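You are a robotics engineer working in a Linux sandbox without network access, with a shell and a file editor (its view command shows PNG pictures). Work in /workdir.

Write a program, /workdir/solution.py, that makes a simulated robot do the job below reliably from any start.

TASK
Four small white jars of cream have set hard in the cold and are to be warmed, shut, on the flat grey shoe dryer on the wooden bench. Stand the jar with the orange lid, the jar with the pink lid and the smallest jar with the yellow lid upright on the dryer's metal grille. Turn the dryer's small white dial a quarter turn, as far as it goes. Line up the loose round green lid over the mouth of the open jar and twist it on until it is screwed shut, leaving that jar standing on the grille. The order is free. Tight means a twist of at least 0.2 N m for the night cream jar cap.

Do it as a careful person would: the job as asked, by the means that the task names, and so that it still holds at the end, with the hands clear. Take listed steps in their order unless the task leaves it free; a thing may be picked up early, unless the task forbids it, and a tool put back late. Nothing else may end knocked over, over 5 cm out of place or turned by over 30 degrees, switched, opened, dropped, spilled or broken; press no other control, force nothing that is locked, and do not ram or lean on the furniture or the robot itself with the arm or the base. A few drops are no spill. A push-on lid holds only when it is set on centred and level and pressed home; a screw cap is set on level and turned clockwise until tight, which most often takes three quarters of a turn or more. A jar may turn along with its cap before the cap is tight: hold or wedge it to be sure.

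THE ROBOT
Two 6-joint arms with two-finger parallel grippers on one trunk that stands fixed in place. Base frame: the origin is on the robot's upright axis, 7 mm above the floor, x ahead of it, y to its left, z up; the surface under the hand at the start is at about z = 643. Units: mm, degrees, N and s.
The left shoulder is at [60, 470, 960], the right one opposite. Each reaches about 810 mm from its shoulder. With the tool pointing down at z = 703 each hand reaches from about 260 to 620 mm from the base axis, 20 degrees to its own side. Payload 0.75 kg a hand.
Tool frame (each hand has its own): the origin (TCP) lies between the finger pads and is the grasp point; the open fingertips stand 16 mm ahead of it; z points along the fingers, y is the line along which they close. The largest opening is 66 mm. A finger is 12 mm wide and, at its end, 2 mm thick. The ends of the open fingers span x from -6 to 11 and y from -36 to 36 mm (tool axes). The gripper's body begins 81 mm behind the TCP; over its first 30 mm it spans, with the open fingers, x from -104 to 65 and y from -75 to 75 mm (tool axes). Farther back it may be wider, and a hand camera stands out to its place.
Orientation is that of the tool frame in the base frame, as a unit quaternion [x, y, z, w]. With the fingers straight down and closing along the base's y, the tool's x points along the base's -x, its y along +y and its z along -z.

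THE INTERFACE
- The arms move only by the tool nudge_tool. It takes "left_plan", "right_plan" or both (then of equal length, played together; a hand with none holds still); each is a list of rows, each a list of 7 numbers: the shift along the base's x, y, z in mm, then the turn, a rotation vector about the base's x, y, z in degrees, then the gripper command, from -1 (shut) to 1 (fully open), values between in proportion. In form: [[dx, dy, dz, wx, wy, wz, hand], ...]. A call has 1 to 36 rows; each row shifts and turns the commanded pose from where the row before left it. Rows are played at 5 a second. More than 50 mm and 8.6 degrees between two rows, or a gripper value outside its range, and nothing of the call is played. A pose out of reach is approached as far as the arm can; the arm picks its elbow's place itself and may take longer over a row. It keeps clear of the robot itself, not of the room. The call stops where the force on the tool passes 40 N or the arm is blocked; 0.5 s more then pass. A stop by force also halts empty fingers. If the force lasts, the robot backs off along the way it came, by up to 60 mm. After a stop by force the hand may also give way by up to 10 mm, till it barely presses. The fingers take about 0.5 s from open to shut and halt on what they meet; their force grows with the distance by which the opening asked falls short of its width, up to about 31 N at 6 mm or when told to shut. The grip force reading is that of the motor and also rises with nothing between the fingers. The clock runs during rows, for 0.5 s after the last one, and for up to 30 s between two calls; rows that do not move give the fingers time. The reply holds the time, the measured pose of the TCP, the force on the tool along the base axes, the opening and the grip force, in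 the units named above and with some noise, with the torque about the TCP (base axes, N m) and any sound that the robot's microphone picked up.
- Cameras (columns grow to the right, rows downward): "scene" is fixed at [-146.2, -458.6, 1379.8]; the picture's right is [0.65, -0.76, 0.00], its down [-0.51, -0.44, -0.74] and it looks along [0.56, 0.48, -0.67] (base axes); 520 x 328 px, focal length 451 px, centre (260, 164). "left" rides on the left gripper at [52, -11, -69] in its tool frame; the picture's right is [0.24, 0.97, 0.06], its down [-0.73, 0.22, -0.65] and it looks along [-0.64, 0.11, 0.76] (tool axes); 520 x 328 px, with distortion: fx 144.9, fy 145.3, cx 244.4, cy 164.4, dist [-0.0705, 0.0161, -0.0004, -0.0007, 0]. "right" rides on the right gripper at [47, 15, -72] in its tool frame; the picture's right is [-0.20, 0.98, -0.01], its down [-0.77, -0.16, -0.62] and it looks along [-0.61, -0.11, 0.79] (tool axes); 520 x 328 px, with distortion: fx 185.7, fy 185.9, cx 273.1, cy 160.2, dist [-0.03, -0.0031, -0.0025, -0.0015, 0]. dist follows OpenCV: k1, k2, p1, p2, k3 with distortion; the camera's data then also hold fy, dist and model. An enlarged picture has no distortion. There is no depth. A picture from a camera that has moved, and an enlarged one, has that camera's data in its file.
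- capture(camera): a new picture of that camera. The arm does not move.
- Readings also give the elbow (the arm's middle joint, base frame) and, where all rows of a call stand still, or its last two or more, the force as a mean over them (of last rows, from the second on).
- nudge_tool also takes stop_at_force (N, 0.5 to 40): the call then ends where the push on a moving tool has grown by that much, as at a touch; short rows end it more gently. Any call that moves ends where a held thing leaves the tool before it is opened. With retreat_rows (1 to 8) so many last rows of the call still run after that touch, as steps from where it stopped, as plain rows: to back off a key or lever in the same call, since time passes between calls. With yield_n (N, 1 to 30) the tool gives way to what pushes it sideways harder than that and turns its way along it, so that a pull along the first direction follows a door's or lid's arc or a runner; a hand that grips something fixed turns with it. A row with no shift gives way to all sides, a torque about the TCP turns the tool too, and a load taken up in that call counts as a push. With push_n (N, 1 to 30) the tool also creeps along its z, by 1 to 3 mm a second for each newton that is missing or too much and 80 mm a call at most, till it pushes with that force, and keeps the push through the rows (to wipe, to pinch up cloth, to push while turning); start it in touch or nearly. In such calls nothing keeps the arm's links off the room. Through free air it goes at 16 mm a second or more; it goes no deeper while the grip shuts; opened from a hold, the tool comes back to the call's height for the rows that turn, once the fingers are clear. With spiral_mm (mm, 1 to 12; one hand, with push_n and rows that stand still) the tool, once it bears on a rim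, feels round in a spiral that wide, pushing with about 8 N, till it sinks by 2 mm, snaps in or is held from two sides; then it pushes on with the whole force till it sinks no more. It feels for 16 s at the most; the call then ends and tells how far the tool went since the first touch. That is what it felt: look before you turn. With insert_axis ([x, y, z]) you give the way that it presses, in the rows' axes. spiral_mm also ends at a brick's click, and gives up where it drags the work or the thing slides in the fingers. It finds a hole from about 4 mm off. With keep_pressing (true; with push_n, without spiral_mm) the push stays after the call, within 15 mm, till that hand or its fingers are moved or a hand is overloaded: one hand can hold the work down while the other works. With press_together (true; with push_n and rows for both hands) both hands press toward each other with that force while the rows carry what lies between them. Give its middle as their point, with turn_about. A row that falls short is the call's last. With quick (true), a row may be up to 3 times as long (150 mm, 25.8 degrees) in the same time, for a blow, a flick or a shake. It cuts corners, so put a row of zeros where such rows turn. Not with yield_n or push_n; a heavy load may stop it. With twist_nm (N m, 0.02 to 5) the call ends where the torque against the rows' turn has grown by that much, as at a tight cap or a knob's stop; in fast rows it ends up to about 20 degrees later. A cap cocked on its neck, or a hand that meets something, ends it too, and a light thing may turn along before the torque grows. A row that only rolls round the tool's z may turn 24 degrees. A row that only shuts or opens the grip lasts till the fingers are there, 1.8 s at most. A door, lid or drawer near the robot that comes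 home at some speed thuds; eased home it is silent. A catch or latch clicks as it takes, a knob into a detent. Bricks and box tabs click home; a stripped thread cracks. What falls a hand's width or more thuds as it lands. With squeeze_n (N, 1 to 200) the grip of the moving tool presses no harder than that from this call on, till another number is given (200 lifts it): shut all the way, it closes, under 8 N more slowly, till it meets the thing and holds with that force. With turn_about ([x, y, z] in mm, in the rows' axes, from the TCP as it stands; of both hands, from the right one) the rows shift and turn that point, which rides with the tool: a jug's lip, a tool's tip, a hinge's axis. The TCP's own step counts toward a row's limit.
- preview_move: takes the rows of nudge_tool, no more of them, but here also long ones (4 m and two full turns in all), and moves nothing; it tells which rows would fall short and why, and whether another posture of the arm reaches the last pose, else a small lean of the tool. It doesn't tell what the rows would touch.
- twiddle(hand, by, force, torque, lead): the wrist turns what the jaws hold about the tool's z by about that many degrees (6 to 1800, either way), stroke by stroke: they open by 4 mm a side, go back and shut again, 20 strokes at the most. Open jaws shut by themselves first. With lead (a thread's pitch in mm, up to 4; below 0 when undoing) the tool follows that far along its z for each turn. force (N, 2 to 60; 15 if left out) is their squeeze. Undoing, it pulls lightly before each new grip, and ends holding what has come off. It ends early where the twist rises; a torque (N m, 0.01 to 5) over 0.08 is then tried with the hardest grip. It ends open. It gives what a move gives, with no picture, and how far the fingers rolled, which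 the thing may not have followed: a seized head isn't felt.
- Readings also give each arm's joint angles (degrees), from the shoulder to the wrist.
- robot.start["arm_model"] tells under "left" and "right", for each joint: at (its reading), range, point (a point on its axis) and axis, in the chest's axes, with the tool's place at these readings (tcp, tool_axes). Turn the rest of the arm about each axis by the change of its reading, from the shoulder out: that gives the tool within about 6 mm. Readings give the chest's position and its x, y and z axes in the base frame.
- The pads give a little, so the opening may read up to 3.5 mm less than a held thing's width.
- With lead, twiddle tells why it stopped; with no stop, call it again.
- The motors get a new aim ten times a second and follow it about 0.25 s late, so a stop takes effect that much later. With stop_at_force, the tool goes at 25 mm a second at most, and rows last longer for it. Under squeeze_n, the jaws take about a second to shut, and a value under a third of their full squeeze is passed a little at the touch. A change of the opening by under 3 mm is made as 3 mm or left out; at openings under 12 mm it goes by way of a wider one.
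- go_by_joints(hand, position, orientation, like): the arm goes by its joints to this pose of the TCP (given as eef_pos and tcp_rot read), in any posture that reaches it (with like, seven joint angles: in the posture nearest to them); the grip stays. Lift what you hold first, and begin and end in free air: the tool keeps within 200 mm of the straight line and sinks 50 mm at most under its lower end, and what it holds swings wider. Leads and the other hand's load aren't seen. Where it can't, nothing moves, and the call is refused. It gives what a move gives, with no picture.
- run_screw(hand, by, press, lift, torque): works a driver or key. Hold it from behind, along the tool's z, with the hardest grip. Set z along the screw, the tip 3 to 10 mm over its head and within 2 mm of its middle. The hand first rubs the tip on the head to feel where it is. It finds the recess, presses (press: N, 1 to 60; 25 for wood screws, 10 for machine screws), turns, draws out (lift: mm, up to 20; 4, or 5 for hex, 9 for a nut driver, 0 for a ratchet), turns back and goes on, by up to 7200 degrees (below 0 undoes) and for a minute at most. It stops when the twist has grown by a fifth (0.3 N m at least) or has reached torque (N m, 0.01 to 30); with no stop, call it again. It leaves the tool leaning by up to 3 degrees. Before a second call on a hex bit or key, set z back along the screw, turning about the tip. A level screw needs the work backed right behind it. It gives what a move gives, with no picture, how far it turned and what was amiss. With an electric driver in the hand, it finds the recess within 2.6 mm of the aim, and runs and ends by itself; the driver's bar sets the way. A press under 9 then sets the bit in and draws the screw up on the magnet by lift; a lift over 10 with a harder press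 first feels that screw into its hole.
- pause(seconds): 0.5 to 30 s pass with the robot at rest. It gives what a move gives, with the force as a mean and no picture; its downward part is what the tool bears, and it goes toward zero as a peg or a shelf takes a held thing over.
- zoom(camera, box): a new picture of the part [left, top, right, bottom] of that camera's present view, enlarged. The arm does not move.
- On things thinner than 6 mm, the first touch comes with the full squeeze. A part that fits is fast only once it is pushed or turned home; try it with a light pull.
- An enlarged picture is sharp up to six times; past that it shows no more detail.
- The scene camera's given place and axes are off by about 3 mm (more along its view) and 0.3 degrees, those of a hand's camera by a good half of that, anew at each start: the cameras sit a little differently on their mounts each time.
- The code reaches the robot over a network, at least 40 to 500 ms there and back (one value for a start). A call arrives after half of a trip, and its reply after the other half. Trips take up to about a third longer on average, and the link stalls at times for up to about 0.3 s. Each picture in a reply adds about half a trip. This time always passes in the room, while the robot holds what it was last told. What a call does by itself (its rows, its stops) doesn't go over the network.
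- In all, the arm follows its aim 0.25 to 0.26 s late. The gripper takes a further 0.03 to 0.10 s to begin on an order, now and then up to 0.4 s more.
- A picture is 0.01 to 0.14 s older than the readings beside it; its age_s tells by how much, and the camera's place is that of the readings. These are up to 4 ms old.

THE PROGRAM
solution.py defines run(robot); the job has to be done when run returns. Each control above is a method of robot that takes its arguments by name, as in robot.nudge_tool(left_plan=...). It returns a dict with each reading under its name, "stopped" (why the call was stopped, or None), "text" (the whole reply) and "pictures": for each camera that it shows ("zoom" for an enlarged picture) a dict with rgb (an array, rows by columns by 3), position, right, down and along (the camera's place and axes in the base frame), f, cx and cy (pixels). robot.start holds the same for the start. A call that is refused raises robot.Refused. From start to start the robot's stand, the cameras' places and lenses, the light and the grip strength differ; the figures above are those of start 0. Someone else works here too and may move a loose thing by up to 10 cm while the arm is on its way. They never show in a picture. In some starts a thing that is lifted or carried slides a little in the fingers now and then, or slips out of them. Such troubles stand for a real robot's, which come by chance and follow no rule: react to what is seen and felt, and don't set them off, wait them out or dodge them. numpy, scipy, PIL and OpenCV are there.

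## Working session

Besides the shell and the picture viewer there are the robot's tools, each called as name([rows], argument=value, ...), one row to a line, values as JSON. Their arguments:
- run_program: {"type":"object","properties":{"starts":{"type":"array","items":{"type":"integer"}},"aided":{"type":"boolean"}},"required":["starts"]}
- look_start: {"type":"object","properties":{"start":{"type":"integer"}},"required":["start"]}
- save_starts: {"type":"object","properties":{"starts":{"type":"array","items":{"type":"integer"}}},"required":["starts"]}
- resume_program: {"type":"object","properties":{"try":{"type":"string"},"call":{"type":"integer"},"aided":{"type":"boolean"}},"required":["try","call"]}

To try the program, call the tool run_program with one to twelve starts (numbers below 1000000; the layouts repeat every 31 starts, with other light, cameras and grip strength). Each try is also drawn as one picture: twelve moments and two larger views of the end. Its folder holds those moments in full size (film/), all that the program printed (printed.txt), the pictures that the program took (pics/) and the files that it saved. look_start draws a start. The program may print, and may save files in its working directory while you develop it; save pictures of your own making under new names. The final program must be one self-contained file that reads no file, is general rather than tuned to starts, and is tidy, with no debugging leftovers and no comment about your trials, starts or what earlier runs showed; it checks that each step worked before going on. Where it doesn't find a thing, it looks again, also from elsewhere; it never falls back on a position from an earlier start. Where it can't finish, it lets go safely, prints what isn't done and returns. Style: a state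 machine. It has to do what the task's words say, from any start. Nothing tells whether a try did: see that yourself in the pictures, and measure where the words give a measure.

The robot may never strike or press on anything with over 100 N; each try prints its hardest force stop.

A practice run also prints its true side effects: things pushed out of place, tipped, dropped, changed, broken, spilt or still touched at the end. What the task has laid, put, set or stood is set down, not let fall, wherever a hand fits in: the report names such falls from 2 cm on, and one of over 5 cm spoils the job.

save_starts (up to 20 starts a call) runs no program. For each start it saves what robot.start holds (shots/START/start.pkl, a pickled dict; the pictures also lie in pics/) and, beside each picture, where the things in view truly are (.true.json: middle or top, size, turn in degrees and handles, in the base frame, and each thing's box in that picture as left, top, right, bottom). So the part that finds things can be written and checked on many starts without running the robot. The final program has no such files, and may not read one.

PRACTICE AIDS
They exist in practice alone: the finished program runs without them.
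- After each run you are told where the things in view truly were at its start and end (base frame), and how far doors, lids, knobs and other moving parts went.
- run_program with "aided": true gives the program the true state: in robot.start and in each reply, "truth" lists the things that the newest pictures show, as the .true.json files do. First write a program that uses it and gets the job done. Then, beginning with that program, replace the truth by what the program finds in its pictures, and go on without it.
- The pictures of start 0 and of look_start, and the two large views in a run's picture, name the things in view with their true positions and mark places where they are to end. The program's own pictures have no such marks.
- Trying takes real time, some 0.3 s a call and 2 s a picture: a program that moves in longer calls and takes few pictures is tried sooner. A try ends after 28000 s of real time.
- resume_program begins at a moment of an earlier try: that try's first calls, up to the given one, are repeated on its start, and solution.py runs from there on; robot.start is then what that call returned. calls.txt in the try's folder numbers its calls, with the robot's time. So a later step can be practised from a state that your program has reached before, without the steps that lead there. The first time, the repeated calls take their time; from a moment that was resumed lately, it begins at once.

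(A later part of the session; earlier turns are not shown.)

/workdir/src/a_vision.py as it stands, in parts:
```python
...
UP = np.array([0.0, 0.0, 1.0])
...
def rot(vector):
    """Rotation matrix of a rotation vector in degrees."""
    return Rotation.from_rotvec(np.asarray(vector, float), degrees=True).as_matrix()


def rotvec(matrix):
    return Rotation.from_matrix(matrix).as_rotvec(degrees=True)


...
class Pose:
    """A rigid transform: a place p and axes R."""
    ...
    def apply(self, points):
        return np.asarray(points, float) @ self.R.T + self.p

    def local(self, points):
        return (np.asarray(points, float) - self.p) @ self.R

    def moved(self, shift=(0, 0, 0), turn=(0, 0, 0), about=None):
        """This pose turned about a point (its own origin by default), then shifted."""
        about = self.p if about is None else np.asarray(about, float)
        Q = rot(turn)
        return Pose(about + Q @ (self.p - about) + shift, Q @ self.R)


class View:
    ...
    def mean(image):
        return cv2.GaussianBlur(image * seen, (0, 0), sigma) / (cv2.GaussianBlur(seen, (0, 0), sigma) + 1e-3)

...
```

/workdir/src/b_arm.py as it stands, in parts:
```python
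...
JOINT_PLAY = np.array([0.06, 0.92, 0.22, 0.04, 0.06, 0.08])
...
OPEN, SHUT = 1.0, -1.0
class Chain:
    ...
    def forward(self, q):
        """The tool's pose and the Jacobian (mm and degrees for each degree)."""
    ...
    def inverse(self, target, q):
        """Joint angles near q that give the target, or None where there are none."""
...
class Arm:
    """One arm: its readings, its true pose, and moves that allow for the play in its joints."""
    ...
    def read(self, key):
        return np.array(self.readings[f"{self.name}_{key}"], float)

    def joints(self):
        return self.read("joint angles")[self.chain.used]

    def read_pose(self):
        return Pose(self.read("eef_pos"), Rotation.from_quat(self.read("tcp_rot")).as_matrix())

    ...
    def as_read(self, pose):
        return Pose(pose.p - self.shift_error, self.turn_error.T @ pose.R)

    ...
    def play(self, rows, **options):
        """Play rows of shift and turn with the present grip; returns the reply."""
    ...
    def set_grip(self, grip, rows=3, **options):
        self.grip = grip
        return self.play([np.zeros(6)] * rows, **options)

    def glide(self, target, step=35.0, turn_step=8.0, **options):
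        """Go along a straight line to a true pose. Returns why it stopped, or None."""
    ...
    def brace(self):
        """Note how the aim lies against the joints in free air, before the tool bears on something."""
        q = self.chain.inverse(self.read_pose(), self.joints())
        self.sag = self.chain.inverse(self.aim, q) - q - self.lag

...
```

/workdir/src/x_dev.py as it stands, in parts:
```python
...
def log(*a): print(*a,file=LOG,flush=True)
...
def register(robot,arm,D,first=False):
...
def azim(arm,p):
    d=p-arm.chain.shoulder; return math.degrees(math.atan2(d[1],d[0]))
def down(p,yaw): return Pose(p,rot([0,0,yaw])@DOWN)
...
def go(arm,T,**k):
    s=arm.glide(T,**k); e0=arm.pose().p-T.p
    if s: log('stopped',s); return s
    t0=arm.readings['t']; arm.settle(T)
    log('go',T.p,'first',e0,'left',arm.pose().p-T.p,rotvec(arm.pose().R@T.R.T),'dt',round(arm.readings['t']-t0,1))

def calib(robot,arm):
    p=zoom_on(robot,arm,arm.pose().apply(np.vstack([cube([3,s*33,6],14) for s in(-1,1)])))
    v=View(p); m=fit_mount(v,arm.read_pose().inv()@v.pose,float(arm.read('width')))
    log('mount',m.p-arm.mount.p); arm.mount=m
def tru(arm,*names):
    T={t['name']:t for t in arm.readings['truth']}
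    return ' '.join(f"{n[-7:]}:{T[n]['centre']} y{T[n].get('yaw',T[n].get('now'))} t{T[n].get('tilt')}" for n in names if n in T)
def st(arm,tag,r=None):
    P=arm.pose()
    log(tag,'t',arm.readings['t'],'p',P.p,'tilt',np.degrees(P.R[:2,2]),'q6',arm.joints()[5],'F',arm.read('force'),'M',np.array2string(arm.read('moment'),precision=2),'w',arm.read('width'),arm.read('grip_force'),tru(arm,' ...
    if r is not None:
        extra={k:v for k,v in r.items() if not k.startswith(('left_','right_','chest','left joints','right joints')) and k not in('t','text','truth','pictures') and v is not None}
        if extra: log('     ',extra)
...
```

```bash
cd /workdir && cat src/b_arm.py src/x_dev.py tmp/mk.sh && cat tmp/main.py
```

```text
DOWN = np.diag([-1.0, 1.0, -1.0])
JOINT_PLAY = np.array([0.06, 0.92, 0.22, 0.04, 0.06, 0.08])
JOINT_GIVE = np.array([0.0, 0.22, 0.25, 0.0, 0.0, 0.0])
OPEN, SHUT = 1.0, -1.0


class Chain:
    """Forward and inverse kinematics of one arm, in the base frame."""

    def __init__(self, model, chest):
        self.used = [i for i, axis in enumerate(model["axis"]) if np.linalg.norm(axis) > 0.5]
        self.at = np.array(model["at"], float)[self.used]
        self.limits = np.array(model["range"], float)[self.used]
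        self.points = chest.apply(np.array(model["point"])[self.used])
        self.axes = np.array([unit(chest.R @ model["axis"][i]) for i in self.used])
        axes = Rotation.from_matrix(np.array(model["tool_axes"]).T).as_matrix()
        self.tool = chest @ Pose(model["tcp"], axes)
        self.shoulder = self.points[1]

    def forward(self, q):
        """The tool's pose and the Jacobian (mm and degrees for each degree)."""
        R, p = np.eye(3), np.zeros(3)
        points, axes = np.empty((6, 3)), np.empty((6, 3))
        for i, turn in enumerate(rot(self.axes * (q - self.at)[:, None])):
            points[i], axes[i] = R @ self.points[i] + p, R @ self.axes[i]
            R = R @ turn
            p = points[i] - R @ self.points[i]
        tool = Pose(p, R) @ self.tool
        return tool, np.vstack([np.radians(np.cross(axes, tool.p - points)).T, axes.T])

    def inverse(self, target, q):
        """Joint angles near q that give the target, or None where there are none."""
        scale = np.array([1.0, 1.0, 1.0, 4.0, 4.0, 4.0])
        for _ in range(40):
            tool, J = self.forward(q)
            miss = np.r_[target.p - tool.p, rotvec(target.R @ tool.R.T)] * scale
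            if np.abs(miss).max() < 0.02:
                return q
            J = J * scale[:, None]
            step = np.linalg.solve(J.T @ J + 0.01 * np.eye(6), J.T @ miss)
            q = q + step * min(1.0, 25.0 / np.abs(step).max())
        return None


class Arm:
    """One arm: its readings, its true pose, and moves that allow for the play in its joints."""

    def __init__(self, robot, name, readings):
        self.robot, self.name, self.readings = robot, name, readings
        chest = Pose(readings["chest position"], np.array(readings["chest axes"]).T)
        self.chain = Chain(robot.start["arm_model"][name], chest)
        self.lag = np.zeros(6)
        self.grip = OPEN
        read = self.read_pose()
        self.aim = read.moved(turn=np.degrees(np.cross(read.R[:, 2], -UP)))
        self.shift_error, self.turn_error = np.zeros(3), np.eye(3)
        self.mount = self.read_pose().inv() @ View(robot.start["pictures"][name]).pose

    def read(self, key):
        return np.array(self.readings[f"{self.name}_{key}"], float)

    def joints(self):
        return self.read("joint angles")[self.chain.used]

    def read_pose(self):
        return Pose(self.read("eef_pos"), Rotation.from_quat(self.read("tcp_rot")).as_matrix())

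    def pose(self):
        """Where the tool truly is, as far as the camera has told."""
        read = self.read_pose()
        return Pose(read.p + self.shift_error, self.turn_error @ read.R)

    def as_read(self, pose):
        return Pose(pose.p - self.shift_error, self.turn_error.T @ pose.R)

    def correct(self, pose):
        read = self.read_pose()
        self.shift_error, self.turn_error = pose.p - read.p, pose.R @ read.R.T

    def play(self, rows, **options):
        """Play rows of shift and turn with the present grip; returns the reply."""
        plan = [[float(x) for x in row] + [float(self.grip)] for row in rows]
        before = self.read_pose()
        reply = self.robot.nudge_tool(**{f"{self.name}_plan": plan}, **options)
        self.readings.update(reply)
        after = self.read_pose()
        if reply["stopped"] or "push_n" in options:
            axis = self.aim.R[:, 2]
            roll = rotvec(self.aim.R.T @ after.R)[2]
            self.aim = self.aim.moved(after.p - before.p, axis * roll)
        else:
            for row in rows:
                self.aim = self.aim.moved(row[:3], row[3:])
        return reply

    def set_grip(self, grip, rows=3, **options):
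        self.grip = grip
        return self.play([np.zeros(6)] * rows, **options)

    def glide(self, target, step=35.0, turn_step=8.0, **options):
        """Go along a straight line to a true pose. Returns why it stopped, or None."""
        start, goal = self.read_pose(), self.as_read(target)
        shift, turn = goal.p - start.p, rotvec(goal.R @ start.R.T)
        count = int(max(np.linalg.norm(shift) / step, np.linalg.norm(turn) / turn_step)) + 1
        q = self.chain.inverse(start, self.joints())
        aimed = self.chain.inverse(self.aim, q)
        sag = aimed - q - self.lag if aimed is not None else np.zeros(6)
        lag, anchor = self.lag.copy(), q.copy()
        command = self.chain.forward(q + sag + lag)[0]
        rows = []
        for k in range(1, count + 1):
            q = self.chain.inverse(start.moved(shift * k / count, turn * k / count), q)
            if q is None:
                return "out of reach"
            moving = np.abs(q - anchor) > 0.08
            lag[moving] = (np.sign(q - anchor) * JOINT_PLAY)[moving]
            anchor[moving] = q[moving]
            pose = self.chain.forward(q + sag + lag)[0]
            row = np.r_[pose.p - command.p, rotvec(pose.R @ command.R.T)]
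            parts = int(max(np.linalg.norm(row[:3]) / 49.0, np.linalg.norm(row[3:]) / 8.5)) + 1
            rows += [row / parts] * parts
            command = pose
        self.lag = lag
        for i in range(0, len(rows), 36):
            stopped = self.play(rows[i:i + 36], **options)["stopped"]
            if stopped:
                return stopped
        return None

    def settle(self, target, across=0.9, height=1.2, tries=8):
        """Take up what is left of the way to a true pose. Returns whether it is there."""
        for attempt in range(tries + 1):
            now = self.pose()
            miss = now.p - target.p
            if (np.linalg.norm(miss[:2]) < across and abs(miss[2]) < height
                    and np.linalg.norm(rotvec(now.R @ target.R.T)) < across):
                return True
            if attempt == tries or self.glide(target):
                return False

    def brace(self):
        """Note how the aim lies against the joints in free air, before the tool bears on something."""
        q = self.chain.inverse(self.read_pose(), self.joints())
        self.sag = self.chain.inverse(self.aim, q) - q - self.lag

    def bear(self, targets, force, **options):
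        """Pass through true poses while pressing straight down with about that many newtons."""
        q = self.joints()
        command, rows = self.aim, []
        for target in targets:
            q = self.chain.inverse(self.as_read(target), q)
            if q is None:
                return "out of reach"
            torque = -force * np.degrees(self.chain.forward(q)[1][2]) / 1000
            self.lag = np.sign(torque) * JOINT_PLAY * (JOINT_GIVE > 0)
            pose = self.chain.forward(q + self.sag + self.lag + torque * JOINT_GIVE)[0]
            row = np.r_[pose.p - command.p, rotvec(pose.R @ command.R.T)]
            parts = int(max(np.linalg.norm(row[:3]) / 4.0, np.linalg.norm(row[3:]) / 8.5)) + 1
            rows += [row / parts] * parts
            command = pose
        return self.play(rows, **options)


import pickle, time
np.set_printoptions(precision=1,suppress=True,linewidth=200)
LOG=open('log.txt','w')
def log(*a): print(*a,file=LOG,flush=True)
def zoom_on(robot,arm,points,pad=8):
    v=View(robot.start['pictures'][arm.name]) if not hasattr(arm,'lens') else arm.lens
    px=v.project(np.array(points,float),arm.pose()@arm.mount)
    lo=np.nanmin(px,0)-pad; hi=np.nanmax(px,0)+pad
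    box=[int(max(lo[0],0)),int(max(lo[1],0)),int(min(hi[0],520)),int(min(hi[1],328))]
    r=robot.zoom(camera=arm.name,box=box)
    return r['pictures']['zoom']
def register(robot,arm,D,first=False):
    p=robot.capture(camera=arm.name)['pictures'][arm.name]; v=View(p)
    T=arm.pose(); c=D.inv()@T@arm.mount; piv=D.local(T.p)
    if first: c=slat_phase(v,coarse_grille(v,c,piv,8.0))
    res=fit_grille(v,c,piv,3.0 if not first else 10,3.0)
    if res is None: log('no grille'); return
    new=D@res[0]@arm.mount.inv()
    log('register',len(res[1]),len(res[2]),new.p-T.p,rotvec(new.R@T.R.T))
    arm.correct(new)
def azim(arm,p):
    d=p-arm.chain.shoulder; return math.degrees(math.atan2(d[1],d[0]))
def down(p,yaw): return Pose(p,rot([0,0,yaw])@DOWN)
def cube(p,r): return np.array(p)+r*np.array([[a,b,c] for a in(-1,1) for b in(-1,1) for c in(-1,1)])
def go(arm,T,**k):
    s=arm.glide(T,**k); e0=arm.pose().p-T.p
    if s: log('stopped',s); return s
    t0=arm.readings['t']; arm.settle(T)
    log('go',T.p,'first',e0,'left',arm.pose().p-T.p,rotvec(arm.pose().R@T.R.T),'dt',round(arm.readings['t']-t0,1))

def calib(robot,arm):
    p=zoom_on(robot,arm,arm.pose().apply(np.vstack([cube([3,s*33,6],14) for s in(-1,1)])))
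    v=View(p); m=fit_mount(v,arm.read_pose().inv()@v.pose,float(arm.read('width')))
    log('mount',m.p-arm.mount.p); arm.mount=m
def tru(arm,*names):
    T={t['name']:t for t in arm.readings['truth']}
    return ' '.join(f"{n[-7:]}:{T[n]['centre']} y{T[n].get('yaw',T[n].get('now'))} t{T[n].get('tilt')}" for n in names if n in T)
def st(arm,tag,r=None):
    P=arm.pose()
    log(tag,'t',arm.readings['t'],'p',P.p,'tilt',np.degrees(P.R[:2,2]),'q6',arm.joints()[5],'F',arm.read('force'),'M',np.array2string(arm.read('moment'),precision=2),'w',arm.read('width'),arm.read('grip_force'),tru(arm,'night cream jar','night cream jar cap'))
    if r is not None:
        extra={k:v for k,v in r.items() if not k.startswith(('left_','right_','chest','left joints','right joints')) and k not in('t','text','truth','pictures') and v is not None}
        if extra: log('     ',extra)
def scene_zoom(robot,P,r=45):
    v=View(robot.start['pictures']['scene']); c=v.project(np.array(P,float),v.pose)
    return robot.zoom(camera='scene',box=[int(x) for x in np.r_[c+[-r,-r*.63],c+[r,r*.63]]])
def held(robot,arm,guess):
    v=View(zoom_on(robot,arm,arm.pose().apply(cube([0,0,10],32)))); c=arm.mount
    im=likeness(v,c,guess,28)
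    x,o=fit_outline(im,lambda x:round_outline(v,c,x[:3],unit(np.r_[np.radians(x[3:]),-1]),lid_profile(27.95)),np.r_[guess,0,0],10,(14,8,4,2),.15)
    log('held',x,(np.abs(o)<.7).mean()); return x
#!/bin/bash
cd /workdir; cat src/a_vision.py src/b_arm.py src/x_dev.py ${1:-tmp/main.py} > solution.py
def run(robot):
    rd=dict(robot.start); arms={h:Arm(robot,h,rd) for h in('left','right')}
    T={t['name']:t for t in robot.start['truth']}
    g=T['shoe dryer grille']; D=Pose(g['top'],rot([0,0,g['yaw']]))
    arm=min(arms.values(),key=lambda a:np.linalg.norm(a.chain.shoulder-D.p))
    L=np.array(T['night cream jar cap']['centre']); J=np.array(T['night cream jar']['centre']); G=D.p[2]
    p=D.apply([20,-80,100]); y=azim(arm,p); go(arm,down(p,y)); calib(robot,arm); register(robot,arm,D,True)
    y=azim(arm,L)
    go(arm,down(np.r_[L[:2],G+40],y)); register(robot,arm,D)
    go(arm,down(np.r_[L[:2],G+32],y)); st(arm,'hover')
    arm.glide(down(np.r_[L[:2],G+18.5],y),step=6); st(arm,'down')
    st(arm,'shut',arm.set_grip(SHUT,5)); Hz=arm.pose().p[2]-G
    go(arm,down(np.r_[L[:2],G+95],y)); st(arm,'lifted')
    x=held(robot,arm,np.array([0,0,Hz-12.5])); log('pred',arm.pose().apply(x[:3])-[0,0,6.25]); Hz=x[2]+12.5
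    y=azim(arm,J)
    def at(z,yaw): 
        P=down([0,0,0],yaw); return down(np.r_[J[:2],z]-P.R@[x[0],x[1],0],yaw)
    go(arm,at(G+95,y+70)); go(arm,at(G+54+Hz+8,y+150)); register(robot,arm,D)
    go(arm,at(G+54+Hz+2,y+150)); st(arm,'over'); arm.brace()
    for f in (2,4,6,6):
        r=arm.bear([at(arm.pose().p[2]-1,y+150)],f); st(arm,f'set{f}',r)
    scene_zoom(robot,J+[0,0,15])
    yaw=y+150
    for i in range(10):
        z=arm.pose().p[2]
        r=arm.bear([at(z,yaw-6*k) for k in range(1,6)],8 if i<3 else 14); yaw-=30; st(arm,'turn',r)
    def mz(n=8):
        M=[];F=[]
        for _ in range(n):
            rd.update(robot.pause(seconds=0.5)); M.append(arm.read('moment')); F.append(arm.read('force'))
        return np.array2string(np.mean(M,0),precision=3),np.round(np.std(M,0)[2],3),np.mean(F,0)
    zz=arm.pose().p[2]
    arm.bear([arm.pose()],0.1); arm.set_grip(OPEN,5)
    go(arm,at(zz+25,yaw)); arm.glide(at(zz+25,yaw+150)); log('free ccw',*mz())
    arm.glide(at(zz+25,yaw+310)); yaw+=300; arm.glide(at(zz+25,yaw),turn_step=3); log('free cw',*mz())
    T={t['name']:t for t in rd['truth']}; J=np.array(T['night cream jar']['centre'])
    go(arm,at(zz+3,yaw)); go(arm,at(zz,yaw)); arm.brace(); arm.set_grip(SHUT,5)
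    for f in (8,14,20,25,30,34):
        arm.bear([at(arm.pose().p[2],yaw)],f); st(arm,f'press{f}')
        for i in range(2):
            z=arm.pose().p[2]
            r=arm.bear([at(z,yaw-4*k) for k in range(1,6)],f); yaw-=20; st(arm,'turn',r); log('      ',*mz())
    arm.bear([arm.pose()],0.1)
    st(arm,'open',arm.set_grip(OPEN,5))
    arm.glide(arm.pose().moved([0,0,50])); st(arm,'up')
    scene_zoom(robot,J+[0,0,15])
```

```bash
cd /workdir && cat runs/011_start5/log.txt | cut -c1-260 | tail -75; cat runs/011_start5/printed.txt | tail -20
```

```text
go [466.1 534.8 808. ] first [-5.6 -1.  -1.4] left [-0.2 -0.6 -0.7] [-0.1 -0.   0.2] dt 3.2
mount [-3.2  1.4 -1.1]
register 243 19 [-1.1 -0.4 -0.8] [ 0.1 -0.7 -1.6]
go [504. 474. 748.] first [-5.4  1.2  0.1] left [ 0.2  0.2 -0.7] [0.1 0.1 0.4] dt 2.3
register 139 12 [-0.5 -0.3 -0.4] [-0.2  0.   0. ]
go [504. 474. 740.] first [-0.7 -0.2  2.6] left [ 0.6 -0.  -0.6] [ 0.1  0.1 -0.3] dt 1.5
hover t 11.5 p [504.6 474.  739.4] tilt [-0.1  0.1] q6 1.2 F [-5.   0.2 -7.4] M [-0.05 -0.44  0.07] w 66.0 0.2 eam jar:[387.0, 597.0, 735.0] y-137.0 t0 jar cap:[504.0, 474.0, 714.0] y-137.0 t0
down t 12.7 p [505.2 473.6 730. ] tilt [ 0.3 -0.2] q6 1.2 F [5.7 1.7 5.1] M [ 0.02  0.37 -0.01] w 66.0 0.1 eam jar:[387.0, 597.0, 735.0] y-137.0 t0 jar cap:[504.0, 474.0, 714.0] y-137.0 t0
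shut t 14.4 p [505.  473.1 730. ] tilt [ 0.3 -0.3] q6 1.2 F [4.3 0.4 3.8] M [ 0.06  0.21 -0.01] w 54.9 27.9 eam jar:[387.0, 597.0, 735.0] y-137.0 t0 jar cap:[504.0, 474.0, 714.0] y-137.0 t0
go [504. 474. 803.] first [ 0.7  0.2 -4.4] left [0.1 0.3 0.6] [0.1 0.3 0.1] dt 0.7
lifted t 16.3 p [504.1 474.3 803.6] tilt [-0.3  0.1] q6 1.6 F [-3.2  0.2 -8.6] M [ 0.09 -0.38 -0.1 ] w 54.9 27.5 eam jar:[387.0, 597.0, 735.0] y-137.0 t0 jar cap:[503.0, 475.0, 788.0] y-136.0 t1
held [ 3.   0.  10.5  0.4 -0.8] 0.7777777777777778
pred [501.  474.3 786.9]
go [387. 600. 803.] first [ 1.1 -2.7  4. ] left [-0.8  0.4 -0. ] [ 0.  -0.1  0.4] dt 0.8
go [384.  597.5 793. ] first [0.3 1.8 0.4] left [-0.5 -0.2 -1.2] [-0.1  0.1  0.1] dt 3.0
register 42 4 [1.3 1.7 0.1] [ 0.2  0.4 -0. ]
go [384.  597.5 787. ] first [1.7 1.6 1.3] left [ 0.5 -0.3  0.5] [ 0.2  0.  -0.2] dt 4.5
over t 31.2 p [384.5 597.2 787.5] tilt [-0.   0.2] q6 151.6 F [-1.7  0.6 -9.2] M [ 0.19 -0.38 -0.06] w 54.9 27.9 eam jar:[387.0, 597.0, 735.0] y-137.0 t0 jar cap:[388.0, 596.0, 772.0] y34.0 t1
set2 t 32.8 p [382.6 595.6 785.6] tilt [-0.2 -0.3] q6 151.1 F [4.1 1.  6. ] M [-0.2   0.39  0.09] w 54.9 27.6 eam jar:[387.0, 597.0, 735.0] y-137.0 t0 jar cap:[386.0, 595.0, 770.0] y34.0 t1
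set4 t 33.5 p [382.2 595.4 784.1] tilt [-0.3 -0.3] q6 151.1 F [4.2 2.6 9.9] M [-0.13  0.46  0.04] w 54.9 28.3 eam jar:[387.0, 597.0, 735.0] y-137.0 t0 jar cap:[385.0, 594.0, 769.0] y34.0 t1
set6 t 34.3 p [382.4 595.5 784. ] tilt [-0.2 -0.3] q6 151.1 F [-2.6 -0.9 11.3] M [ 0.26 -0.1   0.05] w 54.9 28.5 eam jar:[387.0, 597.0, 735.0] y-137.0 t0 jar cap:[385.0, 595.0, 769.0] y34.0 t0
set6 t 35.1 p [382.4 595.5 784. ] tilt [-0.2 -0.3] q6 151.1 F [-3.2 -1.2 12.2] M [0.28 0.02 0.  ] w 54.9 28.2 eam jar:[387.0, 597.0, 735.0] y-137.0 t0 jar cap:[385.0, 595.0, 769.0] y34.0 t0
turn t 36.7 p [381.  598.9 783.6] tilt [-0.2 -0.3] q6 121.7 F [-3.1  0.6 13.5] M [0.1  0.05 0.23] w 54.9 27.8 eam jar:[387.0, 597.0, 735.0] y-137.0 t0 jar cap:[383.0, 597.0, 768.0] y6.0 t0
turn t 38.3 p [380.9 599.8 783.2] tilt [-0.5 -0.4] q6 91.7 F [-11.9  -1.9  13. ] M [ 0.26 -0.56  0.21] w 54.9 27.9 eam jar:[388.0, 597.0, 735.0] y-138.0 t0 jar cap:[382.0, 597.0, 768.0] y-24.0 t0
turn t 39.8 p [383.  600.6 783.2] tilt [-0.5 -0.4] q6 61.8 F [-10.1  -2.5  14.2] M [-0.03 -0.12  0.25] w 54.9 28.5 eam jar:[388.0, 597.0, 735.0] y-139.0 t0 jar cap:[383.0, 597.0, 768.0] y-54.0 t1
turn t 41.6 p [384.5 599.9 782.5] tilt [-0.5 -0.5] q6 32.1 F [-7.2  1.3 17.2] M [ 0.03 -0.41  0.15] w 54.9 28.5 eam jar:[388.0, 597.0, 735.0] y-139.0 t0 jar cap:[383.0, 598.0, 768.0] y-83.0 t2
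turn t 43.2 p [386.4 597.9 782. ] tilt [-0.5 -0.5] q6 2.1 F [-1.9  0.8 15.5] M [-0.13 -0.05  0.11] w 55.2 28.4 eam jar:[389.0, 595.0, 735.0] y-145.0 t0 jar cap:[384.0, 596.0, 768.0] y-113.0 t4
turn t 44.7 p [388.2 593.6 781.3] tilt [-0.4 -0.6] q6 -27.7 F [-1.  -2.4 14.1] M [-0.07 -0.51  0.13] w 54.9 28.2 eam jar:[390.0, 589.0, 735.0] y-169.0 t0 jar cap:[386.0, 593.0, 767.0] y-143.0 t4
turn t 46.3 p [388.6 591.3 780.7] tilt [-0.6 -0.6] q6 -57.3 F [ 5.5 -0.6 19.9] M [-0.38  0.59  0.13] w 54.9 27.8 eam jar:[387.0, 587.0, 735.0] y171.0 t0 jar cap:[387.0, 592.0, 767.0] y-173.0 t4
turn t 47.8 p [386.4 590.7 778.7] tilt [-0.7 -0.5] q6 -87.3 F [ 5.  -0.5 17. ] M [-0.17  0.33  0.11] w 54.9 27.6 eam jar:[384.0, 587.0, 735.0] y146.0 t0 jar cap:[386.0, 591.0, 766.0] y159.0 t7
turn t 49.4 p [384.7 589.8 776.5] tilt [-0.7 -0.7] q6 -117.3 F [ 8.6  0.3 17.4] M [0.09 0.26 0.13] w 54.9 27.2 eam jar:[382.0, 589.0, 735.0] y127.0 t0 jar cap:[385.0, 589.0, 765.0] y130.0 t7
turn t 51.0 p [380.3 591.3 772.7] tilt [-1.2 -0.8] q6 -148.0 F [ 6.8  2.1 10.9] M [-0.17  0.2   0.01] w 54.6 26.6 eam jar:[380.0, 591.0, 735.0] y102.0 t1 jar cap:[381.0, 591.0, 763.0] y100.0 t1
go [385.1 594.6 797.7] first [-1.6 -0.4 -0.2] left [-0.6  0.3  0. ] [-0.1  0.2  0. ] dt 0.7
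free ccw [ 0.095 -0.444  0.035] 0.02 [-12.9  -4.5   1.7]
free cw [ 0.152 -0.429  0.061] 0.018 [-10.1  -3.6   2.3]
go [377.  591.5 775.7] first [ 0.1 -0.5  2.3] left [ 0.7 -0.6 -0.7] [ 0.  -0.2 -0.1] dt 0.9
go [377.  591.5 772.7] first [-0.9  0.1 -0.3] left [-0.3 -0.3 -0.3] [-0.2 -0.  -0.4] dt 2.3
press8 t 90.3 p [377.4 591.4 772.3] tilt [ 0.3 -0.3] q6 151.2 F [3.3 1.4 7.2] M [-0.17  0.49 -0.02] w 54.9 27.9 eam jar:[381.0, 590.0, 735.0] y102.0 t0 jar cap:[381.0, 590.0, 763.0] y100.0 t0
turn t 91.9 p [377.3 591.6 772.2] tilt [ 0.2 -0.1] q6 131.9 F [-4.  -2.7  9.7] M [ 0.   -0.12  0.01] w 54.9 27.9 eam jar:[380.0, 590.0, 735.0] y101.0 t0 jar cap:[380.0, 590.0, 763.0] y80.0 t0
       [ 0.016 -0.336 -0.016] 0.021 [-5.  -3.2  9.6]
turn t 101.8 p [377.8 592.2 771.7] tilt [ 0.  -0.2] q6 112.3 F [-8.7 -3.7 10.7] M [ 0.09 -0.32  0.01] w 54.9 27.8 eam jar:[380.0, 589.0, 735.0] y100.0 t0 jar cap:[380.0, 589.0, 762.0] y61.0 t0
       [-0.081  0.086 -0.012] 0.03 [-2.6 -1.1 10.4]
press14 t 111.2 p [377.7 592.2 771.6] tilt [ 0.1 -0.1] q6 111.8 F [-2.3 -1.2 14.6] M [-0.23 -0.06  0.06] w 54.9 27.8 eam jar:[380.0, 589.0, 735.0] y99.0 t0 jar cap:[380.0, 589.0, 762.0] y60.0 t0
turn t 112.7 p [377.7 592.  771.4] tilt [-0.  -0.2] q6 92.0 F [-2.5 -1.8 14.9] M [-0.06  0.18  0.03] w 54.9 27.9 eam jar:[379.0, 588.0, 735.0] y98.0 t0 jar cap:[379.0, 588.0, 762.0] y41.0 t0
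       [ 0.053 -0.04   0.   ] 0.018 [-2.5 -1.4 15.4]
turn t 122.8 p [378.3 591.8 771.2] tilt [-0.  -0.2] q6 72.3 F [-5.6 -4.  12.6] M [ 0.01 -0.39  0.18] w 54.9 27.9 eam jar:[379.0, 588.0, 735.0] y97.0 t0 jar cap:[379.0, 588.0, 762.0] y21.0 t0
       [ 0.034 -0.429  0.11 ] 0.031 [-6.8 -3.3 12.5]
press20 t 132.1 p [377.7 591.8 770.9] tilt [-0.2 -0.2] q6 71.6 F [-3.2 -3.  20. ] M [-0.1   0.05  0.08] w 54.9 28.2 eam jar:[378.0, 588.0, 735.0] y97.0 t0 jar cap:[378.0, 588.0, 762.0] y20.0 t0
turn t 133.7 p [378.3 591.5 770.7] tilt [-0.2 -0.1] q6 52.6 F [-4.3 -3.2 19.4] M [-0.19  0.09  0.13] w 54.9 27.8 eam jar:[378.0, 588.0, 735.0] y96.0 t0 jar cap:[377.0, 588.0, 762.0] y1.0 t0
       [-0.005 -0.223  0.106] 0.023 [-4.4 -2.4 19.5]
turn t 143.6 p [379.2 591.1 770.7] tilt [-0.2  0.1] q6 32.8 F [-8.4 -4.  19.6] M [-0.05 -0.35  0.2 ] w 54.9 27.6 eam jar:[377.0, 588.0, 735.0] y96.0 t0 jar cap:[377.0, 588.0, 761.0] y-19.0 t0
       [ 0.004 -0.417  0.105] 0.03 [-8.4 -4.2 20. ]
press25 t 153.0 p [379.1 591.3 770.7] tilt [-0.3  0.1] q6 32.6 F [-6.3 -2.  23. ] M [ 0.01 -0.3   0.09] w 54.9 27.7 eam jar:[377.0, 588.0, 735.0] y95.0 t0 jar cap:[377.0, 588.0, 761.0] y-20.0 t0
turn t 154.5 p [379.7 590.7 770.2] tilt [-0.5 -0.1] q6 13.1 F [-9.5 -3.9 24.8] M [ 0.   -0.39  0.18] w 54.9 27.8 eam jar:[377.0, 588.0, 735.0] y95.0 t0 jar cap:[377.0, 588.0, 761.0] y-39.0 t0
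       [-0.042 -0.41   0.082] 0.029 [-9.3 -3.9 25.6]
turn t 164.7 p [380.2 589.6 769.9] tilt [-0.6 -0. ] q6 -6.7 F [-5.7 -2.9 25. ] M [-0.06 -0.05  0.11] w 54.9 27.7 eam jar:[377.0, 588.0, 735.0] y95.0 t0 jar cap:[377.0, 588.0, 761.0] y-59.0 t0
       [-0.002 -0.136  0.047] 0.023 [-5.  -3.1 25. ]
press30 t 174.0 p [380.  589.8 769.8] tilt [-0.6 -0.2] q6 -7.4 F [ 3.5 -0.9 29.3] M [-0.14  0.4   0.02] w 54.9 27.9 eam jar:[377.0, 589.0, 735.0] y94.0 t0 jar cap:[377.0, 589.0, 761.0] y-60.0 t0
turn t 175.6 p [380.1 588.9 769.7] tilt [-0.6 -0.1] q6 -26.6 F [ 2.8  0.4 28.3] M [ 0.11 -0.21  0.13] w 54.9 27.7 eam jar:[377.0, 589.0, 735.0] y94.0 t0 jar cap:[377.0, 589.0, 761.0] y-79.0 t0
       [0.005 0.025 0.068] 0.023 [ 2.3  0.1 27.7]
turn t 185.7 p [380.2 588.1 769.5] tilt [-0.7  0.2] q6 -46.0 F [-1.2  0.5 30.9] M [ 0.07 -0.25  0.09] w 54.9 28.1 eam jar:[377.0, 589.0, 735.0] y94.0 t0 jar cap:[377.0, 589.0, 760.0] y-99.0 t0
       [-0.019  0.229  0.062] 0.017 [ 0.2  1.1 30.5]
press34 t 194.9 p [380.3 588.  769.2] tilt [-0.6  0.2] q6 -46.4 F [-2.1 -1.  33.7] M [0.2  0.03 0.01] w 54.9 28.0 eam jar:[377.0, 589.0, 735.0] y93.0 t0 jar cap:[377.0, 589.0, 760.0] y-100.0 t0
turn t 196.4 p [379.5 587.2 768.9] tilt [-0.7  0.1] q6 -65.8 F [ 4.1  2.6 31.4] M [ 0.16 -0.07  0.1 ] w 54.9 28.0 eam jar:[377.0, 589.0, 735.0] y93.0 t0 jar cap:[377.0, 589.0, 760.0] y-119.0 t0
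       [0.057 0.049 0.073] 0.019 [ 4.3  1.7 30.1]
turn t 206.4 p [376.3 585.6 763.8] tilt [-1.  -0.2] q6 -86.0 F [ 7.6  1.8 24.1] M [-0.01  0.2   0.18] w 54.0 25.1 eam jar:[375.0, 588.0, 735.0] y90.0 t0 jar cap:[375.0, 588.0, 760.0] y-144.0 t0
       [0.043 0.014 0.085] 0.048 [ 5.9  2.  24.4]
open t 219.1 p [376.2 585.4 763.8] tilt [-1.1  0.3] q6 -85.5 F [1.2 0.6 0.5] M [-0.1   0.    0.05] w 66.0 0.0 eam jar:[375.0, 588.0, 735.0] y89.0 t0 jar cap:[375.0, 588.0, 760.0] y-145.0 t0
up t 220.1 p [379.6 586.1 816.1] tilt [-0.7  0.1] q6 -86.1 F [-2.4 -1.9 -9.5] M [ 0.2  -0.36 -0.08] w 66.0 0.0 eam jar:[375.0, 588.0, 735.0] y89.0 t0 jar cap:[375.0, 588.0, 760.0] y-145.0 t0
```

View /workdir/start0/pics/000_scene.png

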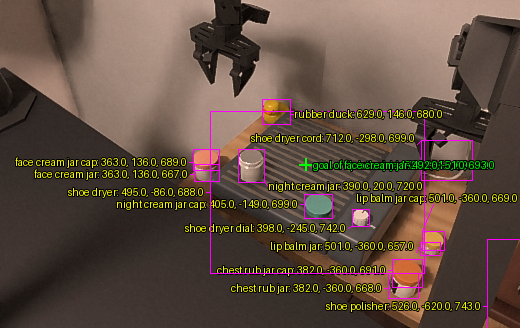

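```bash
cd /workdir && ls shots/0 shots/0/pics; cat shots/0/pics/000_scene.true.json | head -c 6000
```

```text
shots/0:
pics
start.pkl

shots/0/pics:
000_left.json
000_left.png
000_left.true.json
000_right.json
000_right.png
000_right.true.json
000_scene.json
000_scene.png
000_scene.true.json
{"time_s": 0.0, "things": [{"name": "chest rub jar", "centre": [382.0, -360.0, 668.0], "size": [48.0, 46.0, 51.0], "yaw": -165.0, "tilt": 0, "foot_top_z": [643.0, 694.0], "box": [388, 273, 418, 298]}, {"name": "shoe dryer grille", "top": [492.0, -51.0, 693.0], "size": [280.0, 300.0], "yaw": -85.0}, {"name": "lip balm jar", "centre": [501.0, -360.0, 657.0], "size": [36.0, 34.0, 29.0], "yaw": -158.0, "tilt": 0, "foot_top_z": [643.0, 672.0], "box": [420, 242, 440, 255]}, {"name": "face cream jar", "centre": [363.0, 136.0, 667.0], "size": [56.0, 53.0, 49.0], "yaw": -175.0, "tilt": 0, "foot_top_z": [643.0, 692.0], "box": [194, 164, 219, 181]}, {"name": "shoe dryer dial", "centre": [398.0, -245.0, 742.0], "handles": [[398.0, -245.0, 744.0]], "moves": "turns", "axis": [0.0, 0.0, -1.0], "pivot": [398.0, -245.0, 733.0], "now": 0.0, "shut_open": [0.0, 90.0], "box": [352, 209, 369, 226]}, {"name": "night cream jar", "centre": [390.0, 20.0, 720.0], "size": [54.0, 51.0, 54.0], "yaw": -175.0, "tilt": 0, "foot_top_z": [693.0, 747.0], "box": [238, 149, 264, 182]}, {"name": "face cream jar cap", "centre": [363.0, 136.0, 689.0], "size": [58.0, 58.0, 13.0], "yaw": -175.0, "tilt": 0, "foot_top_z": [683.0, 696.0], "box": [193, 149, 219, 170]}, {"name": "chest rub jar cap", "centre": [382.0, -360.0, 691.0], "size": [50.0, 50.0, 13.0], "yaw": -165.0, "tilt": 0, "foot_top_z": [685.0, 698.0], "box": [392, 259, 422, 287]}, {"name": "lip balm jar cap", "centre": [501.0, -360.0, 669.0], "size": [38.0, 38.0,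 13.0], "yaw": -158.0, "tilt": 0, "foot_top_z": [663.0, 676.0], "box": [422, 231, 444, 250]}, {"name": "shoe polisher switch", "centre": [441.0, -527.0, 733.0], "handles": [[438.0, -528.0, 733.0]], "moves": "slides", "axis": [0.0, 0.0, 1.0], "now": -0.0, "shut_open": [0.0, 12.0]}, {"name": "shoe dryer plug", "centre": [738.0, -311.0, 843.0], "size": [36.0, 40.0, 43.0], "yaw": -85.0, "tilt": 90, "foot_top_z": [823.0, 863.0]}, {"name": "shoe polisher", "centre": [526.0, -620.0, 743.0], "size": [280.0, 180.0, 200.0], "yaw": -85.0, "tilt": 0, "foot_top_z": [643.0, 843.0], "box": [487, 239, 520, 328]}, {"name": "night cream jar cap", "centre": [405.0, -149.0, 699.0], "size": [56.0, 56.0, 13.0], "yaw": -175.0, "tilt": 0, "foot_top_z": [693.0, 705.0], "box": [304, 194, 332, 218]}, {"name": "shoe dryer cord", "centre": [712.0, -298.0, 699.0], "corners": [[723.0, -328.0, 693.0], [725.0, -327.0, 714.0], [671.0, -222.0, 663.0], [671.0, -222.0, 663.0]], "top_z": 813.0, "box": [421, 140, 472, 180]}, {"name": "shoe dryer", "centre": [495.0, -86.0, 688.0], "size": [370.0, 320.0, 90.0], "yaw": -85.0, "tilt": 0, "foot_top_z": [643.0, 733.0], "box": [210, 111, 424, 273]}, {"name": "rubber duck", "centre": [629.0, 146.0, 680.0], "size": [86.0, 68.0, 75.0], "yaw": -175.0, "tilt": 0, "foot_top_z": [643.0, 718.0], "box": [262, 99, 290, 124]}]}
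```

```bash
cd /workdir && cat > tmp/e1.py <<'EOF'
REC=[]
def rec(arm,tag,n=3):
    M=[];F=[]
    for _ in range(n):
        arm.readings.update(arm.robot.pause(seconds=0.5)); M.append(arm.read('moment')); F.append(arm.read('force'))
    M=np.mean(M,0);F=np.mean(F,0)
    q=arm.chain.inverse(arm.read_pose(),arm.joints()); qa=arm.chain.inverse(arm.aim,q)
    J=arm.chain.forward(q)[1]
    tau=np.degrees(J[:3]).T@F/1000+J[3:].T@M
    REC.append((tag,q,qa,tau,F,M))
    P=arm.pose()
    log(tag,'p',D.local(P.p),'tilt',np.degrees(D.R.T@P.R[:,2])[:2],'F',D.R.T@F,'tw %.3f'%(M@arm.read_pose().R[:,2]),'dq',np.array2string(qa-q,precision=2),tru(arm,'night cream jar','shoe dryer'))
def push(arm,targets,force,give,**o):
    self=arm
    q = self.joints(); command, rows = self.aim, []
    for target in targets:
        q = self.chain.inverse(self.as_read(target), q)
        torque = np.degrees(self.chain.forward(q)[1][:3]).T@np.array(force,float) / 1000
        self.lag = np.clip(torque,-1,1) * JOINT_PLAY
        pose = self.chain.forward(q + self.sag + self.lag + torque * give)[0]
        row = np.r_[pose.p - command.p, rotvec(pose.R @ command.R.T)]
        parts = int(max(np.linalg.norm(row[:3]) / 4.0, np.linalg.norm(row[3:]) / 8.5)) + 1
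        rows += [row / parts] * parts
        command = pose
    r=self.play(rows, **o)
    if r['stopped']: log('STOP',r['stopped'])
def run(robot):
    global D
    rd=dict(robot.start); arms={h:Arm(robot,h,rd) for h in('left','right')}
    T={t['name']:t for t in robot.start['truth']}
    g=T['shoe dryer grille']; D=Pose(g['top'],rot([0,0,g['yaw']]))
    arm=min(arms.values(),key=lambda a:np.linalg.norm(a.chain.shoulder-D.p))
    J=np.array(T['night cream jar']['centre']); G=D.p[2]
    p=D.apply([20,-80,100]); y=azim(arm,p); go(arm,down(p,y)); calib(robot,arm); register(robot,arm,D,True)
    y=g['yaw']+90
    go(arm,down(np.r_[J[:2],G+90],y)); go(arm,down(np.r_[J[:2],G+75],y))
    go(arm,down(np.r_[J[:2],G+45],y),step=8); arm.set_grip(SHUT,5); st(arm,'shut')
    give=np.array([.22,.22,.25,.6,.6,0])
    def test(tag,force):
        P=arm.pose(); P=down(P.p,y)
        if force is not None: push(arm,[P],force,give); rec(arm,tag+' set',1)
        for a0,a1 in((0,-25),(-25,0)):
            ts=[P.moved(turn=[0,0,a]) for a in np.linspace(a0,a1,7)[1:]]
            if force is None: arm.glide(ts[-1],turn_step=4)
            else: push(arm,ts,force,give)
            rec(arm,tag+(' cw ' if a1<a0 else ' ccw'))
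    go(arm,down(np.r_[J[:2],G+55],y)); test('air',None)
    go(arm,down(np.r_[J[:2],G+47],y)); arm.brace()
    for f in (3,10,20,27): test(f'grille{f}',[0,0,-f])
    push(arm,[arm.pose()],[0,0,0.1],give)
    go(arm,down(np.r_[J[:2],G+75],y))
    go(arm,down(D.apply([-220,0,75]),y)); go(arm,down(D.apply([-220,0,-2]),y),step=10); arm.brace()
    for f in (3,10,20,27): test(f'bench{f}',[0,0,-f])
    push(arm,[arm.pose()],[0,0,0.1],give)
    go(arm,down(D.apply([-220,0,75]),y)); go(arm,down(D.apply([115,-20,75]),y)); go(arm,down(D.apply([119,-20,48]),y),step=8); arm.brace()
    u=D.R[:,0]
    for fl,f in ((3,3),(6,5),(10,10),(15,10),(20,15)): test(f'wall{fl},{f}',u*fl-UP*f)
    push(arm,[arm.pose()],[0,0,0.1],give); arm.set_grip(OPEN,5); arm.glide(arm.pose().moved([0,0,60]))
    pickle.dump(REC,open('rec.pkl','wb'))
EOF
bash tmp/mk.sh tmp/e1.py
```

```text
(no output)
```

run_program(starts=[5], aided=true)

```text
start 5: the program ran to its end; ended at 224 s after 194 calls; force stops 0; side effects: jar was pushed out of place; shoe dryer was pushed out of place; picture: runs/012_start5/film.png
truly, at the start (base frame, mm): chest rub jar middle [632.0, 297.0, 684.0], turned -129.0 degrees; shoe dryer grille top [511.0, 604.0, 708.0], turned -47.0 degrees; lip balm jar middle [701.0, 376.0, 673.0], turned -134.0 degrees; face cream jar middle [304.0, 670.0, 683.0], turned -146.0 degrees; shoe dryer dial middle [558.0, 394.0, 757.0], turned to 0.0 degrees (shut 0.0, open 90.0); night cream jar middle [387.0, 597.0, 735.0], turned -137.0 degrees; night cream jar cap middle [504.0, 474.0, 714.0], turned -137.0 degrees; shoe dryer middle [535.0, 579.0, 703.0], turned -47.0 degrees; face cream jar cap middle [304.0, 670.0, 705.0], turned -146.0 degrees; chest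 rub jar cap middle [632.0, 297.0, 707.0], turned -129.0 degrees; lip balm jar cap middle [701.0, 376.0, 685.0], turned -134.0 degrees
truly, at the end (base frame, mm): chest rub jar middle [637.0, 293.0, 684.0], turned -127.0 degrees; shoe dryer grille top [550.0, 571.0, 708.0], turned -41.0 degrees; lip balm jar middle [701.0, 376.0, 673.0], turned -134.0 degrees; face cream jar middle [304.0, 670.0, 683.0], turned -146.0 degrees; shoe dryer dial middle [616.0, 366.0, 757.0], turned to 0.0 degrees (shut 0.0, open 90.0); night cream jar middle [600.0, 457.0, 735.0], turned -139.0 degrees; night cream jar cap middle [547.0, 438.0, 714.0], turned -134.0 degrees; shoe dryer middle [576.0, 548.0, 703.0], turned -41.0 degrees; lip balm jar cap middle [701.0, 376.0, 685.0], turned -134.0 degrees; chest rub jar cap middle [637.0, 293.0, 707.0], turned -127.0 degrees; shoe dryer plug middle [866.0, 554.0, 858.0], turned -47.0 degrees; shoe dryer cord middle [863.0, 544.0, 716.0]; shoe polisher switch middle [767.0, 200.0, 748.0], slid to -0.0 (shut 0.0, open 12.0); shoe polisher middle [892.0, 180.0, 758.0], turned -47.0 degrees; face cream jar cap middle [304.0, 670.0, 705.0], turned -146.0 degrees; rubber duck middle [514.0, 857.0, 696.0], turned -159.0 degrees
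truly, parts that move: shoe dryer dial turns from 0 (shut) to 90 (open) degrees: 0 at the start, 0 to 0 on the way, 0 at the end; shoe polisher switch slides from 0 (shut) to 12 (open) mm: -0 at the start, -0 to -0 on the way, -0 at the end
```

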